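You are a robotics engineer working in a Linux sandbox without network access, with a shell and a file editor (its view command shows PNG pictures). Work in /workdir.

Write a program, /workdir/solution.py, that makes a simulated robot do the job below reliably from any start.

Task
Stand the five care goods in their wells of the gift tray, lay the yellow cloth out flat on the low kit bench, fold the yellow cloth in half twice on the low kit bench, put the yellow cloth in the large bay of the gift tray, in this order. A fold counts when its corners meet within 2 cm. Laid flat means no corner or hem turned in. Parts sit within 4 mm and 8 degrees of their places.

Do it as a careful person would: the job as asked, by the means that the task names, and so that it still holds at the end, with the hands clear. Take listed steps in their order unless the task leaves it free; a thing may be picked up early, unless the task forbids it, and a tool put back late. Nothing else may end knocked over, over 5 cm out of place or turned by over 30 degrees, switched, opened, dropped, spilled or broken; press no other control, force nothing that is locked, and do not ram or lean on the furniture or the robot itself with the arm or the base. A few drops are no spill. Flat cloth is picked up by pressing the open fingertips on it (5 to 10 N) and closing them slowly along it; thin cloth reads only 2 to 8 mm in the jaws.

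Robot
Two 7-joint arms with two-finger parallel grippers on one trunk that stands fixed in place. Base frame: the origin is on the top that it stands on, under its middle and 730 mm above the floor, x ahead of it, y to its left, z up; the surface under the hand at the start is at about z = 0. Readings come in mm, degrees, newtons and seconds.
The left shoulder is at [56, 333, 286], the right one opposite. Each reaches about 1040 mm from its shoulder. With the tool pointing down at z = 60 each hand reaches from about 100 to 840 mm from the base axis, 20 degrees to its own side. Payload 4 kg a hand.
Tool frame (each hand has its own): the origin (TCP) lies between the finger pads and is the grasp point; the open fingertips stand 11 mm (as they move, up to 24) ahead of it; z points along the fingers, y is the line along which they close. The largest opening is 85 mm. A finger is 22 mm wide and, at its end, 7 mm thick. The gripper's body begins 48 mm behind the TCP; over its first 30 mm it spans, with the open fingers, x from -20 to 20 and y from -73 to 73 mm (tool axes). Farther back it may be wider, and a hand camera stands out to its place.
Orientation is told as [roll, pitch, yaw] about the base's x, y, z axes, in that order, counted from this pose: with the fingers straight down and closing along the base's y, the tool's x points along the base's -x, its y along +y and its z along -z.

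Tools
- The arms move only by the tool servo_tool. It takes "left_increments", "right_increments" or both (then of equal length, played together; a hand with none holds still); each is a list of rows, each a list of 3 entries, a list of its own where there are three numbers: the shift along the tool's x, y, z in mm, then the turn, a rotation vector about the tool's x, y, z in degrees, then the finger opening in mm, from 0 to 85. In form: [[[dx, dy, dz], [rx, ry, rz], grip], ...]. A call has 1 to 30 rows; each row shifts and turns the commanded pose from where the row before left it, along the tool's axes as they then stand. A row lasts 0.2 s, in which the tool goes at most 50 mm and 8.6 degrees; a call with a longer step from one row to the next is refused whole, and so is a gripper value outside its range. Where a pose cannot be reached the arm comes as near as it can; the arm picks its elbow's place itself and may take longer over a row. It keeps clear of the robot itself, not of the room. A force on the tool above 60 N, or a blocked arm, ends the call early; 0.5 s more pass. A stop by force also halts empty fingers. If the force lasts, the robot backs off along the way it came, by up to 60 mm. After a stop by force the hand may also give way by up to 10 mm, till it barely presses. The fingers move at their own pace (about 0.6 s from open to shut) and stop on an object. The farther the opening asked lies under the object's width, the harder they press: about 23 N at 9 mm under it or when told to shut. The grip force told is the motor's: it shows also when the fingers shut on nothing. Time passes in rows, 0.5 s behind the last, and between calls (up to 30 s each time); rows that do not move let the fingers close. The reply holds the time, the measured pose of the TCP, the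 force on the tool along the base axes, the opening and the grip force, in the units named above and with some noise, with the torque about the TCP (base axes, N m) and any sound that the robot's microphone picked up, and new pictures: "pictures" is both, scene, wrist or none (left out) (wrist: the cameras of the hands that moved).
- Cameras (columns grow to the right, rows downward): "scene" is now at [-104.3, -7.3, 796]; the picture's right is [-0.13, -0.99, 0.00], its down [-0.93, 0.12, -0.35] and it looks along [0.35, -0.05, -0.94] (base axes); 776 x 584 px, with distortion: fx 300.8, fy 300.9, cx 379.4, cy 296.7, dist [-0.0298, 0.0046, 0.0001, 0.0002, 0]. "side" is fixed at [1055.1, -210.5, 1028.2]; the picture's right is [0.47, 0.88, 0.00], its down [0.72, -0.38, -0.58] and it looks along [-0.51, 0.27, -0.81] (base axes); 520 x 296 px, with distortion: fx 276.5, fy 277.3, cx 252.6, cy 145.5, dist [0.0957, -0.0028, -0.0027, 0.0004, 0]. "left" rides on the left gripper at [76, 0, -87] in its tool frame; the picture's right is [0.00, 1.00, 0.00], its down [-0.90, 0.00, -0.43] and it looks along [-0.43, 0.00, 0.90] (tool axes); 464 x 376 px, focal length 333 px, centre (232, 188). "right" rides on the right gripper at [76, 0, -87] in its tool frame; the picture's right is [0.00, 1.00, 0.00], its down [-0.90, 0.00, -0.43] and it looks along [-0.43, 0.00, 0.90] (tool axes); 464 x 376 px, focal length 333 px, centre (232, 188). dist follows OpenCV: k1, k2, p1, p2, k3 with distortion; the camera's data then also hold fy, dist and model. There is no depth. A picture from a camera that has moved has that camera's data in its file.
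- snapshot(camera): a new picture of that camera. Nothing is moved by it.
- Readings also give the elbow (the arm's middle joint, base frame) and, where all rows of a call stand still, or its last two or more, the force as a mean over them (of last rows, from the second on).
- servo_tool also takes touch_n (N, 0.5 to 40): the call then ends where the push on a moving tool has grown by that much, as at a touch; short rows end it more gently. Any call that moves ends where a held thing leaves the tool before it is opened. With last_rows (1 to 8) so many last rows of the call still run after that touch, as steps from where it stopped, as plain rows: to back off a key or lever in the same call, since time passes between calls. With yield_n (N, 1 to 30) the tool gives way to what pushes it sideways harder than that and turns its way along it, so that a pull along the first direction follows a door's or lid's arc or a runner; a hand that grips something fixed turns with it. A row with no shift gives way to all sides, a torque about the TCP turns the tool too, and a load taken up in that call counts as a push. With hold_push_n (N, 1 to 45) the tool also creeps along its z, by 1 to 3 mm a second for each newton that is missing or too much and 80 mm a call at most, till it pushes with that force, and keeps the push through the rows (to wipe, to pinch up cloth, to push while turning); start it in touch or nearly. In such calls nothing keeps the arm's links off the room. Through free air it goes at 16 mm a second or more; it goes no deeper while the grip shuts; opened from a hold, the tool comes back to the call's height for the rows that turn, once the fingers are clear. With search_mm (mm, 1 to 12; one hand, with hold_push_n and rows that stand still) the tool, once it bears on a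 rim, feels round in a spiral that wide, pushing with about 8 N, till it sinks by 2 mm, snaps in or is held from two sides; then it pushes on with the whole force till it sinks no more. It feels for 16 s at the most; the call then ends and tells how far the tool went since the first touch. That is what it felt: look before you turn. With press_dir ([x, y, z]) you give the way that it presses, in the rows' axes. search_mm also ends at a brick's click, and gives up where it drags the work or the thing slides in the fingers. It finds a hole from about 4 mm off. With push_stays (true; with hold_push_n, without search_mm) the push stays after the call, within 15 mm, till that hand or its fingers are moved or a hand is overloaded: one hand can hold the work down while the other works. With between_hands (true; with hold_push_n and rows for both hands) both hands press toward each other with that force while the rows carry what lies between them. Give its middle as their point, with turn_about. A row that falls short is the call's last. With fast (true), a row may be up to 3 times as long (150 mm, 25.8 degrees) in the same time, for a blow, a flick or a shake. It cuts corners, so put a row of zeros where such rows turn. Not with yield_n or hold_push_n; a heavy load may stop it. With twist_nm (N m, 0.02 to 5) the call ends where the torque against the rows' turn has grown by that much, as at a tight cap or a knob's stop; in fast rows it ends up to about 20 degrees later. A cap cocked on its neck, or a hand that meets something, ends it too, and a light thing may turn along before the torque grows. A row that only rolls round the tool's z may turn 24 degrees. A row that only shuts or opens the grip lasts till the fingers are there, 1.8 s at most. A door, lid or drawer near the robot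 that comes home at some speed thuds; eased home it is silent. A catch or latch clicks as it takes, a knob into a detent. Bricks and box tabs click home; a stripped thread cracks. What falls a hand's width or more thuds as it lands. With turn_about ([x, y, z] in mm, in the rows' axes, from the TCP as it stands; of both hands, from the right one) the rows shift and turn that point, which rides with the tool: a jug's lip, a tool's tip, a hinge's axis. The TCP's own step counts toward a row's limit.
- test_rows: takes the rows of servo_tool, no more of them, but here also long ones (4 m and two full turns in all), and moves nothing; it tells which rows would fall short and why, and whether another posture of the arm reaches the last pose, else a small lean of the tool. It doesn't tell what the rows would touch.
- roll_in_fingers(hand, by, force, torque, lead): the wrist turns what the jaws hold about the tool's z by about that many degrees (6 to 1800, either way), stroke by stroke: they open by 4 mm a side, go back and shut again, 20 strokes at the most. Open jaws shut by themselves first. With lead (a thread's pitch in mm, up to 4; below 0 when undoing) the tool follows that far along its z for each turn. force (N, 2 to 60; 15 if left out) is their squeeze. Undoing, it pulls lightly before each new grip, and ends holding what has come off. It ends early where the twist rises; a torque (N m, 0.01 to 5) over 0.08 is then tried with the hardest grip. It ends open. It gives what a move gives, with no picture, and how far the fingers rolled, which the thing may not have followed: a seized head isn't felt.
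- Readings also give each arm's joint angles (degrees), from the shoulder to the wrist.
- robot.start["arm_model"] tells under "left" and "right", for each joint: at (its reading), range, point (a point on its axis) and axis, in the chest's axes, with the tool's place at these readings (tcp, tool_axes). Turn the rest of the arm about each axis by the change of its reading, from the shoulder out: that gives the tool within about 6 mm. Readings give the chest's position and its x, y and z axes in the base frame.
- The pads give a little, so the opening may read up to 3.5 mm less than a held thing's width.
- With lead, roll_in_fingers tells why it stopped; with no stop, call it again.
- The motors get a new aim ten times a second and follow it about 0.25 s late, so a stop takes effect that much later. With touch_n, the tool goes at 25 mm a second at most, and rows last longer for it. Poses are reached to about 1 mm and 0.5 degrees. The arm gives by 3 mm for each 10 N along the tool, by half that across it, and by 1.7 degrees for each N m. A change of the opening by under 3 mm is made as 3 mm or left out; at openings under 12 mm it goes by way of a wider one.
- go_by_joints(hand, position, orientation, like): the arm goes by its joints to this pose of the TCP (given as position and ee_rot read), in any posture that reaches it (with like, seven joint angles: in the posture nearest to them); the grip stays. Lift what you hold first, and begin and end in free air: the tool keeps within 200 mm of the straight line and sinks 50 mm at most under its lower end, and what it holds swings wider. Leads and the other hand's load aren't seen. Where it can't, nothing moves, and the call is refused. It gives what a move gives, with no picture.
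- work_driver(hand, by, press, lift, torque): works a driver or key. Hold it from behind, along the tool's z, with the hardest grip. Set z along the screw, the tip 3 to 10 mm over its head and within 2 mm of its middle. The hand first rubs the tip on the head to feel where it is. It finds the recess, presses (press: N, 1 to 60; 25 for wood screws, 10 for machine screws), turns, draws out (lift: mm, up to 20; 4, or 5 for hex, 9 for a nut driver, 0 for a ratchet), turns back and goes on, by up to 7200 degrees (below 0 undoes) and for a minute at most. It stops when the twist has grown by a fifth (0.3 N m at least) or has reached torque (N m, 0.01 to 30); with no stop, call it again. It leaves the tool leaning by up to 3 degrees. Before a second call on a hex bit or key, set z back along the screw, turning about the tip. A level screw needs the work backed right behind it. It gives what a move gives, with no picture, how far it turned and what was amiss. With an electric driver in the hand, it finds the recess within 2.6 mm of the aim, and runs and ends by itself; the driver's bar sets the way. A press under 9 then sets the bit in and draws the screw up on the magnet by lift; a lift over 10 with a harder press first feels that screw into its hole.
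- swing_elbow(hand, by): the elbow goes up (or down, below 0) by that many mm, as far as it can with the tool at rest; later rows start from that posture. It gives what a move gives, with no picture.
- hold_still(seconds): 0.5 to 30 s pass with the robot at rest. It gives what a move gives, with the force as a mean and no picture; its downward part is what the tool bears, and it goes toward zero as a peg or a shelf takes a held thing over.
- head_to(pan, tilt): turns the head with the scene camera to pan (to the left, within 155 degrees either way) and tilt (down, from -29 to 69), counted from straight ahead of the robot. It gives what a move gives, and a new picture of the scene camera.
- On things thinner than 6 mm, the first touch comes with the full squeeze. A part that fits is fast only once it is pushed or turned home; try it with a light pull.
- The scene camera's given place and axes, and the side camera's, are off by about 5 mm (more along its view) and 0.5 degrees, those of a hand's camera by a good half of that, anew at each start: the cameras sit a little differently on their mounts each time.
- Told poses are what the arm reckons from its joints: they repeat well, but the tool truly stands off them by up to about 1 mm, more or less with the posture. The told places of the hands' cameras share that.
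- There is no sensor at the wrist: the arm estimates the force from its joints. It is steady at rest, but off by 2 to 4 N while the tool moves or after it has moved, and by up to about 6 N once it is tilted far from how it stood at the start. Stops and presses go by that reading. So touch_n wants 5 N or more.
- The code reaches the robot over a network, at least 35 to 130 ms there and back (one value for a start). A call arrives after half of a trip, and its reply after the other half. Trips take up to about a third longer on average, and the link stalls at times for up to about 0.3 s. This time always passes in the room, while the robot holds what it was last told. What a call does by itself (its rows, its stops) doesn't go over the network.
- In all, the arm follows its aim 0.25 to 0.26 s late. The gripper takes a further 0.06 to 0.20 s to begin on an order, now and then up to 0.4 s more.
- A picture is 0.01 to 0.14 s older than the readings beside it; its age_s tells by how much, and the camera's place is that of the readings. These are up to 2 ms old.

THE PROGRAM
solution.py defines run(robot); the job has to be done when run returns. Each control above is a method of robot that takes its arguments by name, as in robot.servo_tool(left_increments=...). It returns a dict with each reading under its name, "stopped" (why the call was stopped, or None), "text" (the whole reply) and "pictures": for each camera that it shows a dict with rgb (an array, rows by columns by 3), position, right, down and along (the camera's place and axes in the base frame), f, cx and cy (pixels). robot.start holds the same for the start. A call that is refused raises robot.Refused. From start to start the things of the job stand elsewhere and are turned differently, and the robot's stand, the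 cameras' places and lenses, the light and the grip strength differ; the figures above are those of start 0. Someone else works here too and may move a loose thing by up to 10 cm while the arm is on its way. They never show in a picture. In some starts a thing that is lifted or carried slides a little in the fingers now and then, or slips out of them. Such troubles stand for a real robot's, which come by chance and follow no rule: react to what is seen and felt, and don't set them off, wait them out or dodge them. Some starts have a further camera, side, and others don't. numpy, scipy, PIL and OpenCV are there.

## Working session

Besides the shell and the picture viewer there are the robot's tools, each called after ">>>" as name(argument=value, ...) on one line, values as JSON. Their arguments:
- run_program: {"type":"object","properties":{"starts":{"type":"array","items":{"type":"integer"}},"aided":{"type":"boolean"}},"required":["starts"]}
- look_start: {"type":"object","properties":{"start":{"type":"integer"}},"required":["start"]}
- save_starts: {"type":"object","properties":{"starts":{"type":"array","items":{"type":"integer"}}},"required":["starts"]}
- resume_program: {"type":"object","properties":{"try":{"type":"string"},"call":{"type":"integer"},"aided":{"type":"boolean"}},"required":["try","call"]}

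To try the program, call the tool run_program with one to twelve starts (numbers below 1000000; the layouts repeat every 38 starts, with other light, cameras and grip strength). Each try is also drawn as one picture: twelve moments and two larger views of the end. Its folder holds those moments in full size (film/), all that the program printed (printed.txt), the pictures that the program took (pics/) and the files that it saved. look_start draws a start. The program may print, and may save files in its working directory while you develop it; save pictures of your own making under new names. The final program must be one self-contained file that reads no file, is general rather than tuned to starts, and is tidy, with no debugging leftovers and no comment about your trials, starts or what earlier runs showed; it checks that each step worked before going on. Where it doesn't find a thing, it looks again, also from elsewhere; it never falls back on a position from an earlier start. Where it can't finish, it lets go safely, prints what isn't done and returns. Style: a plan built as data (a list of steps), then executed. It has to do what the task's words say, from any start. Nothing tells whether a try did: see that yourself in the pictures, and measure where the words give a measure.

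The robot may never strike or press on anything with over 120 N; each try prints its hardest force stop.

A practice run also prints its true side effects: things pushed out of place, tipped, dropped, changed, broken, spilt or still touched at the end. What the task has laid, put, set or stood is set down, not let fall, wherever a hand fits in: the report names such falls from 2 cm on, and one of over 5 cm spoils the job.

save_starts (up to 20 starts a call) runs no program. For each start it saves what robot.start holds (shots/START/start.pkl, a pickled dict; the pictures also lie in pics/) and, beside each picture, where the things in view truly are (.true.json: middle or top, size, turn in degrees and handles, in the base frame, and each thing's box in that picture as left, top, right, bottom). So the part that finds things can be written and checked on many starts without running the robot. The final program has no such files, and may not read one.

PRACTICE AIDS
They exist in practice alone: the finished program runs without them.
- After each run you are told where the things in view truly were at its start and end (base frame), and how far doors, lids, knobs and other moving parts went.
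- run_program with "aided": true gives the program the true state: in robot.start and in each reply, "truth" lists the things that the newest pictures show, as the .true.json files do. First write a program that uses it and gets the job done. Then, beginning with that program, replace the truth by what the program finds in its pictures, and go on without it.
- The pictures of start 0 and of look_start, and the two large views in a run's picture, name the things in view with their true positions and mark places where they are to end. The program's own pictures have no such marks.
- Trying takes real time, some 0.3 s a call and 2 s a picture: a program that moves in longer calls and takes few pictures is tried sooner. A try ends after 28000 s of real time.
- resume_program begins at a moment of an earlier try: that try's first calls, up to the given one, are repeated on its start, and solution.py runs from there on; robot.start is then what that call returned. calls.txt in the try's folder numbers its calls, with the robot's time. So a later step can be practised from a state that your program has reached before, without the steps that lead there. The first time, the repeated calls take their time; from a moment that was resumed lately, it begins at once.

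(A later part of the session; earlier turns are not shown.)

View /workdir/dev/a.png

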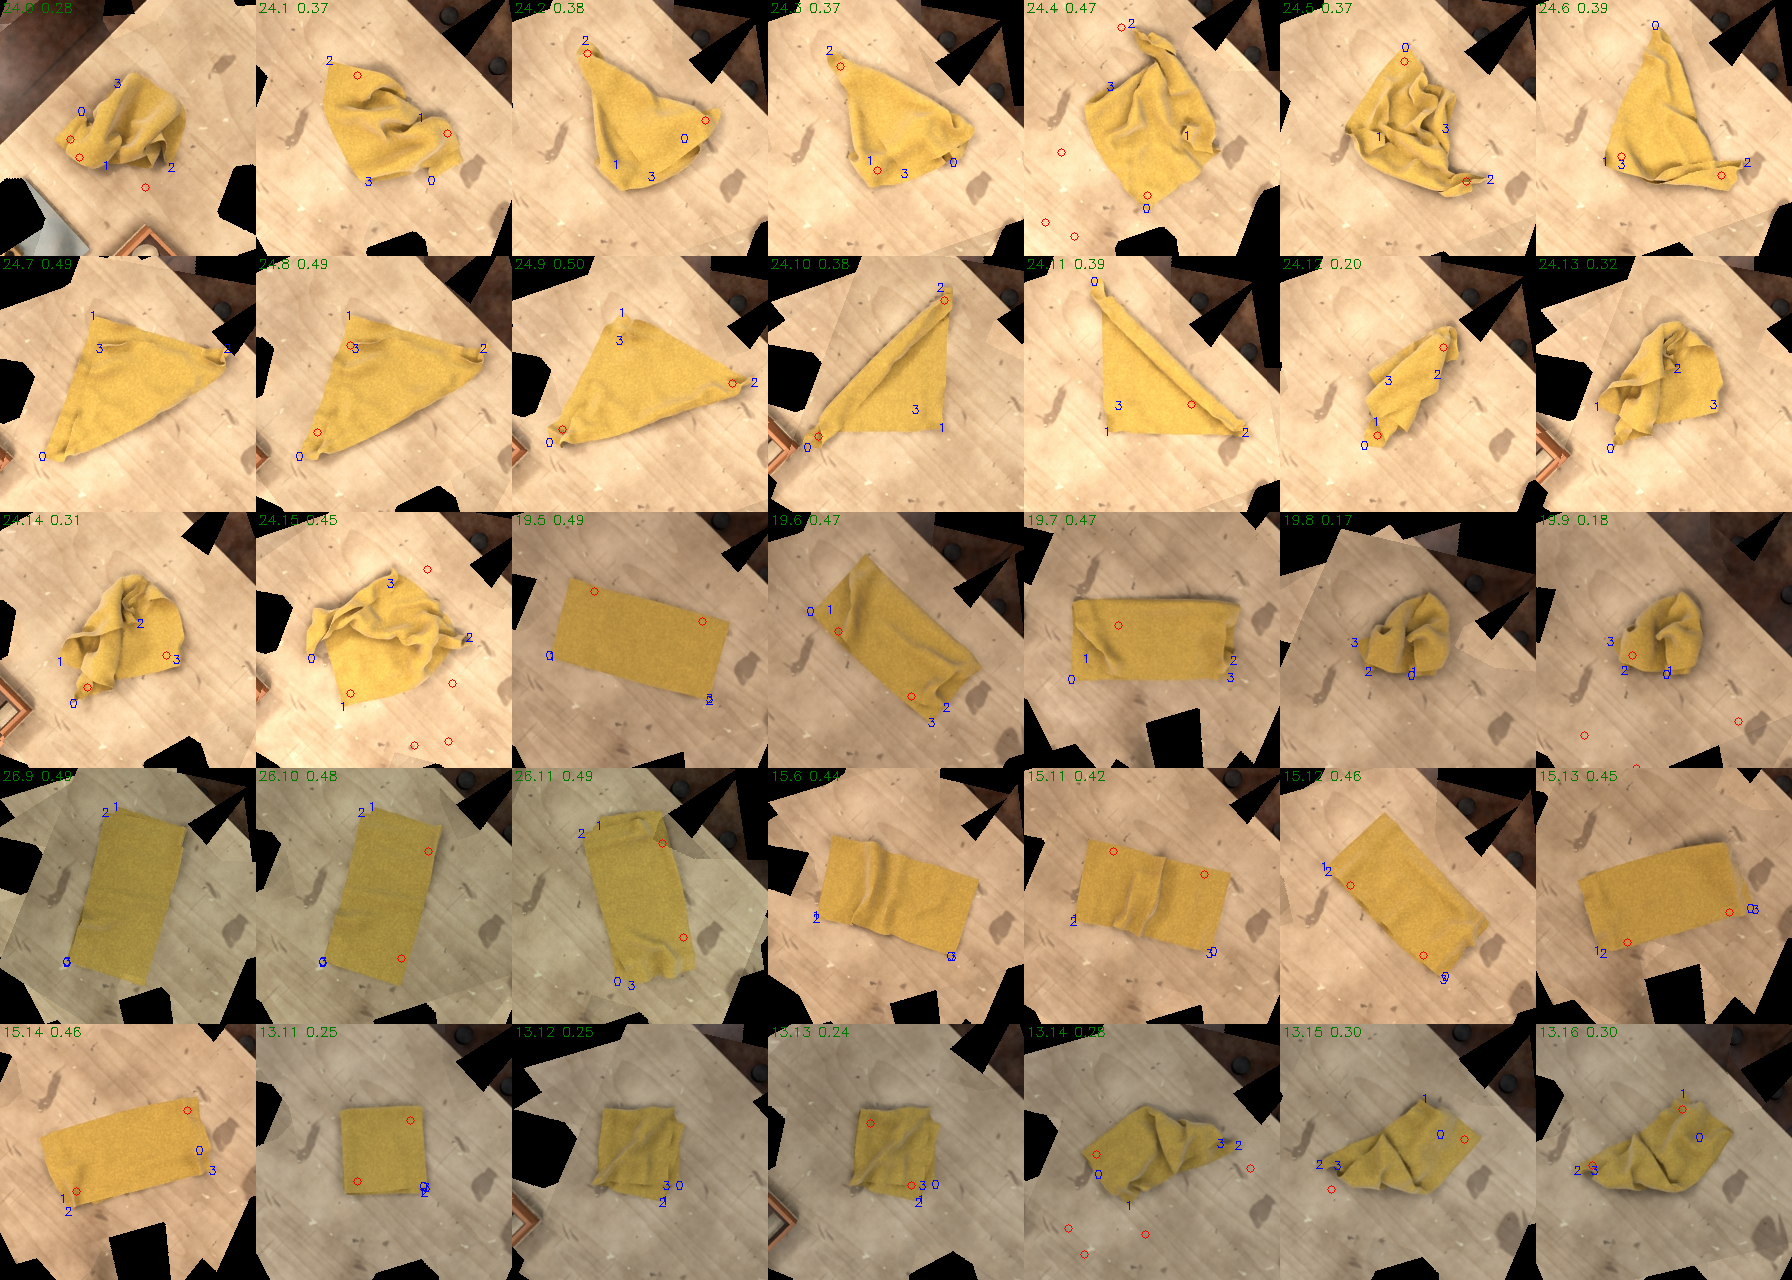

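```bash
cd /workdir; wc -l dev/*.py | tail -70
```

```text
   247 dev/cloth_old.py
    17 dev/data.py
    40 dev/dbg.py
     4 dev/ed.py
   149 dev/find.py
   403 dev/goods.py
    14 dev/hv.py
    30 dev/mock.py
    15 dev/mont.py
    14 dev/rv.py
   142 dev/sheet.py
   108 dev/sheet_old.py
     4 dev/starts.py
    39 dev/sv.py
    31 dev/t1.py
    16 dev/t10.py
    30 dev/t11.py
    15 dev/t12.py
     9 dev/t13.py
    13 dev/t14.py
    10 dev/t15.py
    18 dev/t16.py
     7 dev/t17.py
    29 dev/t18.py
    10 dev/t19.py
    12 dev/t2.py
    15 dev/t20.py
    13 dev/t21.py
    13 dev/t22.py
    10 dev/t23.py
    16 dev/t24.py
     8 dev/t25.py
     9 dev/t26.py
    13 dev/t27.py
    21 dev/t28.py
    11 dev/t29.py
    46 dev/t3.py
    17 dev/t30.py
    11 dev/t31.py
    23 dev/t32.py
    23 dev/t33.py
    11 dev/t34.py
    15 dev/t35.py
    18 dev/t36.py
     7 dev/t37.py
    12 dev/t38.py
    23 dev/t39.py
    11 dev/t4.py
    10 dev/t40.py
    23 dev/t41.py
     8 dev/t42.py
     7 dev/t43.py
     8 dev/t5.py
    13 dev/t6.py
    34 dev/t7.py
     9 dev/t8.py
    25 dev/t9.py
     7 dev/truth.py
   380 dev/vis.py
    33 dev/x1.py
    13 dev/x2.py
    22 dev/x3.py
     4 dev/x4.py
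     5 dev/x5.py
    83 dev/x6.py
    18 dev/x7.py
    23 dev/x8.py
    66 dev/xlib.py
    34 dev/xs.py
  5212 total
```

```bash
cd /workdir/dev; cat base.py; cat dbg.py
```

```text
import functools
import itertools
import math
from collections import namedtuple

import numpy as np
import cv2
from scipy.spatial.transform import Rotation

HANDS = ('left', 'right')
DOWN = np.diag([-1.0, 1.0, -1.0])
UP = np.array([0.0, 0.0, 1.0])
Posture = namedtuple('Posture', 'elbow reach lean twist bend roll')


def unit(v):
    v = np.asarray(v, float)
    return v / (np.linalg.norm(v) + 1e-12)


def cross(a, b):
    return np.array([a[1] * b[2] - a[2] * b[1], a[2] * b[0] - a[0] * b[2], a[0] * b[1] - a[1] * b[0]])


def angle_between(a, b):
    return math.degrees(math.acos(max(-1.0, min(1.0, unit(a) @ unit(b)))))


def rpy(roll, pitch, yaw):
    return Rotation.from_euler('xyz', [roll, pitch, yaw], degrees=True).as_matrix() @ DOWN


def turn(vector):
    return cv2.Rodrigues(np.radians(np.asarray(vector, float)))[0]


def turn_of(matrix):
    return Rotation.from_matrix(matrix).as_rotvec(degrees=True)


def heading(v):
    return math.degrees(math.atan2(v[1], v[0]))


def way(angle):
    return np.array([math.cos(math.radians(angle)), math.sin(math.radians(angle))])


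def wrap(angle):
    return (angle + 180.0) % 360.0 - 180.0


def at(xy, z):
    return np.array([xy[0], xy[1], z], float)


class Arms:
    UPPER, FORE, HAND = 421.0, 314.5, 309.5

    def __init__(self, robot):
        self.robot = robot
        self.now = robot.start
        self.grip = {h: 85.0 for h in HANDS}
        chest = np.array(robot.start['chest position'], float)
        self.shoulder = {h: chest + robot.start['arm_model'][h]['point'][1] for h in HANDS}

    def pose(self, hand):
        return np.array(self.now[hand + '_position'], float), rpy(*self.now[hand + '_ee_rot'])

    def width(self, hand):
        return self.now[hand + '_gripper_width']

    def posture(self, hand, p, R):
        """The arm's posture for a pose, with the elbow up."""
        line = p - self.HAND * R[:, 2] - self.shoulder[hand]
        reach = np.linalg.norm(line)
        d = min(reach, self.UPPER + self.FORE - 1)
        a = (self.UPPER ** 2 - self.FORE ** 2 + d * d) / (2 * d)
        e = unit(line)
        elbow = a * e + math.sqrt(max(self.UPPER ** 2 - a * a, 0)) * unit(UP - e * e[2])
        fore = unit(d * e - elbow)
        hinge = unit(cross(fore, R[:, 2]))
        return Posture(self.shoulder[hand] + elbow, reach, math.degrees(math.atan2(elbow[:2] @ unit(e[:2]), elbow[2])), angle_between(hinge, unit(cross(elbow, fore))),
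                       angle_between(fore, R[:, 2]), math.degrees(math.atan2(cross(hinge, -R[:, 1]) @ R[:, 2], -hinge @ R[:, 1])))

    def ease(self, hand, p, R, passing=False):
        """How far a pose lies inside what the arm can do; below 0 it is out of reach."""
        arm = self.posture(hand, p, R)
        return min((arm.reach - 255) / 4, (722 - arm.reach) / 4, arm.lean + 12 * passing, (100 - arm.twist) / 2, 2 * (arm.bend - 8), 113 - arm.bend,
                   99 if passing else 162 - abs(arm.roll))

    def apart(self, *poses):
        """The least gap between the two hands and forearms."""
        parts = [[0, 0, z, 47] for z in range(-125, -340, -35)] + [[78, y, -100, 22] for y in (-25, 25)]
        parts = np.array(parts + [[0, y, -68, 20] for y in (-50, 0, 50)] + [[-30, 0, -100, 23]])
        balls = []
        for hand, (p, R) in zip(HANDS, poses):
            fore = np.linspace(p - self.HAND * R[:, 2], self.posture(hand, p, R).elbow, 7)
            balls.append((np.vstack([p + parts[:, :3] @ R.T, fore]), np.concatenate([parts[:, 3], np.full(7, 55)])))
        (a, ra), (b, rb) = balls
        return (np.linalg.norm(a[:, None] - b, axis=-1) - ra[:, None] - rb).min()

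    def reached(self, hand, pose):
        p, R = self.pose(hand)
        return np.linalg.norm(p - pose[0]) < 6 and np.linalg.norm(turn_of(R.T @ pose[1])) < 4

    def go_by_joints(self, hand, p, R):
        """Goes to a pose high in the air, in the arm's usual posture."""
        side, here = 1 if hand == 'left' else -1, self.pose(hand)[0]
        self.go({hand: [(at(here, max(here[2], 220)),)]})
        like = [-side * heading(p - self.shoulder[hand]), 25, 0, 90, 0, 65, side * self.posture(hand, p, R).roll]
        try:
            self.now = self.robot.go_by_joints(hand=hand, position=list(map(float, p)), like=like,
                                               orientation=Rotation.from_matrix(R @ DOWN).as_euler('xyz', degrees=True).tolist())
        except self.robot.Refused:
            self.now = self.robot.swing_elbow(hand=hand, by=300)
        log('  ->', self.now[hand + '_joint angles'])

    def straighten(self, hand):
        """Brings an empty arm back to its usual posture if its elbow has swung out or its wrist has turned over."""
        joints = self.now[hand + '_joint angles']
        if joints[1] < -15 or abs(joints[2]) > 75 or joints[5] < 0:
            log('STRAIGHTEN', joints)
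            azimuth = heading(self.pose(hand)[0] - self.shoulder[hand])
            self.go_by_joints(hand, at(self.shoulder[hand][:2] + 420 * way(azimuth), 220), rpy(0, 0, azimuth + 180))

    def legs(self, hand, stops):
        """Splits a path into shifts, swings of the tool's axis and twists about it that the wrist can follow."""
        p, R = self.pose(hand)
        grip = self.grip[hand]
        roll = self.posture(hand, p, R).roll
        told = self.now[hand + '_joint angles'][6] * (1 if hand == 'left' else -1)
        roll = told + wrap(roll - told)
        legs = []
        for stop in stops:
            q, Q, g = (tuple(stop) + (None, None))[:3]
            q = p if q is None else np.asarray(q, float)
            Q = R if Q is None else Q
            grip = grip if g is None else min(g, 85)
            axis = np.cross(R[:, 2], Q[:, 2])
            swing = unit(axis) * math.degrees(math.atan2(np.linalg.norm(axis), R[:, 2] @ Q[:, 2]))
            twist = turn_of((turn(swing) @ R).T @ Q)[2]
            for t in np.linspace(0, 1, 13)[1:]:
                roll += wrap(self.posture(hand, p + t * (q - p), turn(t * swing) @ R @ turn([0, 0, t * twist])).roll - roll)
            if abs(roll) > 190 and abs(twist) > 1:
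                twist -= math.copysign(360, roll)
                roll -= math.copysign(360, roll)
            legs.append((p, R, q - p, swing, twist, grip))
            p, R = q, Q
        return legs

    def trace(self, hand, stops):
        """Poses along a path, from its first stop on."""
        return [(p + t * shift, turn(t * swing) @ R @ turn([0, 0, t * twist]))
                for p, R, shift, swing, twist, _ in self.legs(hand, stops)[1:]
                for t in np.linspace(0, 1, 4 + int(np.linalg.norm(shift) / 12 + math.hypot(np.linalg.norm(swing), twist) / 8))]

    def rows(self, paths, step, angle):
        legs = {h: self.legs(h, stops) for h, stops in paths.items()}
        counts = np.max([[max(1, math.ceil(np.linalg.norm(l[2]) / step),
                              math.ceil(math.hypot(np.linalg.norm(l[3]), l[4]) / angle)) for l in ls]
                         for ls in legs.values()], axis=0)
        rows = {}
        for hand, ls in legs.items():
            rows[hand] = []
            for (p, R, shift, swing, twist, grip), n in zip(ls, counts):
                before = R
                for i in range(1, n + 1):
                    after = turn(swing * i / n) @ R @ turn([0, 0, twist * i / n])
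                    rows[hand].append([(before.T @ shift / n).tolist(), turn_of(before.T @ after).tolist(), float(grip)])
                    before = after
        return rows

    def play(self, rows, pictures=None, **options):
        total = len(next(iter(rows.values())))
        for i in range(0, total, 30):
            part = {h + '_increments': r[i:i + 30] for h, r in rows.items()}
            if pictures and i + 30 >= total:
                part['pictures'] = pictures
            self.now = self.robot.servo_tool(**part, **options)
            for hand, r in rows.items():
                self.grip[hand] = r[min(i + 30, total) - 1][2]
            if self.now['stopped']:
                break
        return self.now['stopped']

    def go(self, paths, step=45.0, angle=8.3, **options):
        return self.play(self.rows(paths, step, angle), **options)

import time as _time
_T0 = _time.time()
def log(*a):
    with open('log.txt', 'a') as f:
        f.write(' '.join(str(np.round(x, 1).tolist()) if isinstance(x, (np.ndarray, float, np.floating)) else str(x) for x in a) + '\n')
def show(b, tag, hands=HANDS):
    L = b.now
    log(tag, f"t{L['clock']:.0f}/{_time.time()-_T0:.0f}", *[f"|{h[0]} {np.round(L[h+'_position']).astype(int).tolist()} {np.round(L[h+'_ee_rot']).astype(int).tolist()} F{np.round(L[h+'_wrist_force']).astype(int).tolist()} w{L[h+'_gripper_width']} g{L[h+'_grip_force']:.0f}" for h in hands], (L['stopped'] or '')[:60])
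def truth(b, name='yellow cloth'):
    for t in b.now.get('truth', []):
        if t['name'] == name: return t
def oc(b):
    t = truth(b)
    return (np.array(t['own_corners']).astype(int).tolist(), t['lies_open']) if t else None
NAMES={'tin':'tin of table wax','bottle':'small oil bottle','dauber':'turned wax dauber','stick':'blue filler stick','block':'red rubbing block'}
def err(bench,name,p,R):
    t=truth(bench.arms,NAMES[name])
    if p is None: return []
    return [p, round(lean_of(-R))]+(['err',p-t['centre'],t['tilt']] if t else [])

_play = Arms.play
def _traced(self, rows, pictures=None, **o):
    r = _play(self, rows, pictures, **o); L = self.now
    _traced.n += -(-len(next(iter(rows.values()))) // 30)
    with open('trace.txt', 'a') as f:
        f.write(f"{_traced.n} t{L['clock']:.0f} " + ' '.join(f"|{h[0]} {np.round(L[h+'_position']).astype(int).tolist()} {np.round(L[h+'_ee_rot']).astype(int).tolist()} F{np.round(L[h+'_wrist_force']).astype(int).tolist()} w{L[h+'_gripper_width']} q{np.round(L[h+'_joint angles']).astype(int).tolist()}".replace(', ', ',') for h in rows) + f" {list(o) or ''} {list(L['pictures']) or ''} {(L['stopped'] or '')[:90]}\n")
    return r
_traced.n = 0
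Arms.play = _traced

def dump(arms, move, held, mount, t):
    import pickle
    with open('held.pkl', 'ab') as f:
        pickle.dump(dict(name=move.name, held=held, mount=mount.copy(), truth=t, pic=arms.now['pictures']['left'], pose=arms.pose('left'), width=arms.width('left')), f)

def keep(arms, bench, sheet, where):
    import pickle
    with open('sheets.pkl', 'ab') as f:
        pickle.dump(dict(views=[v.raw for v in sheet.views], mount=bench.mount.copy(), where=where, floor=sheet.floor, truth=truth(arms), clock=arms.now['clock']), f)
```

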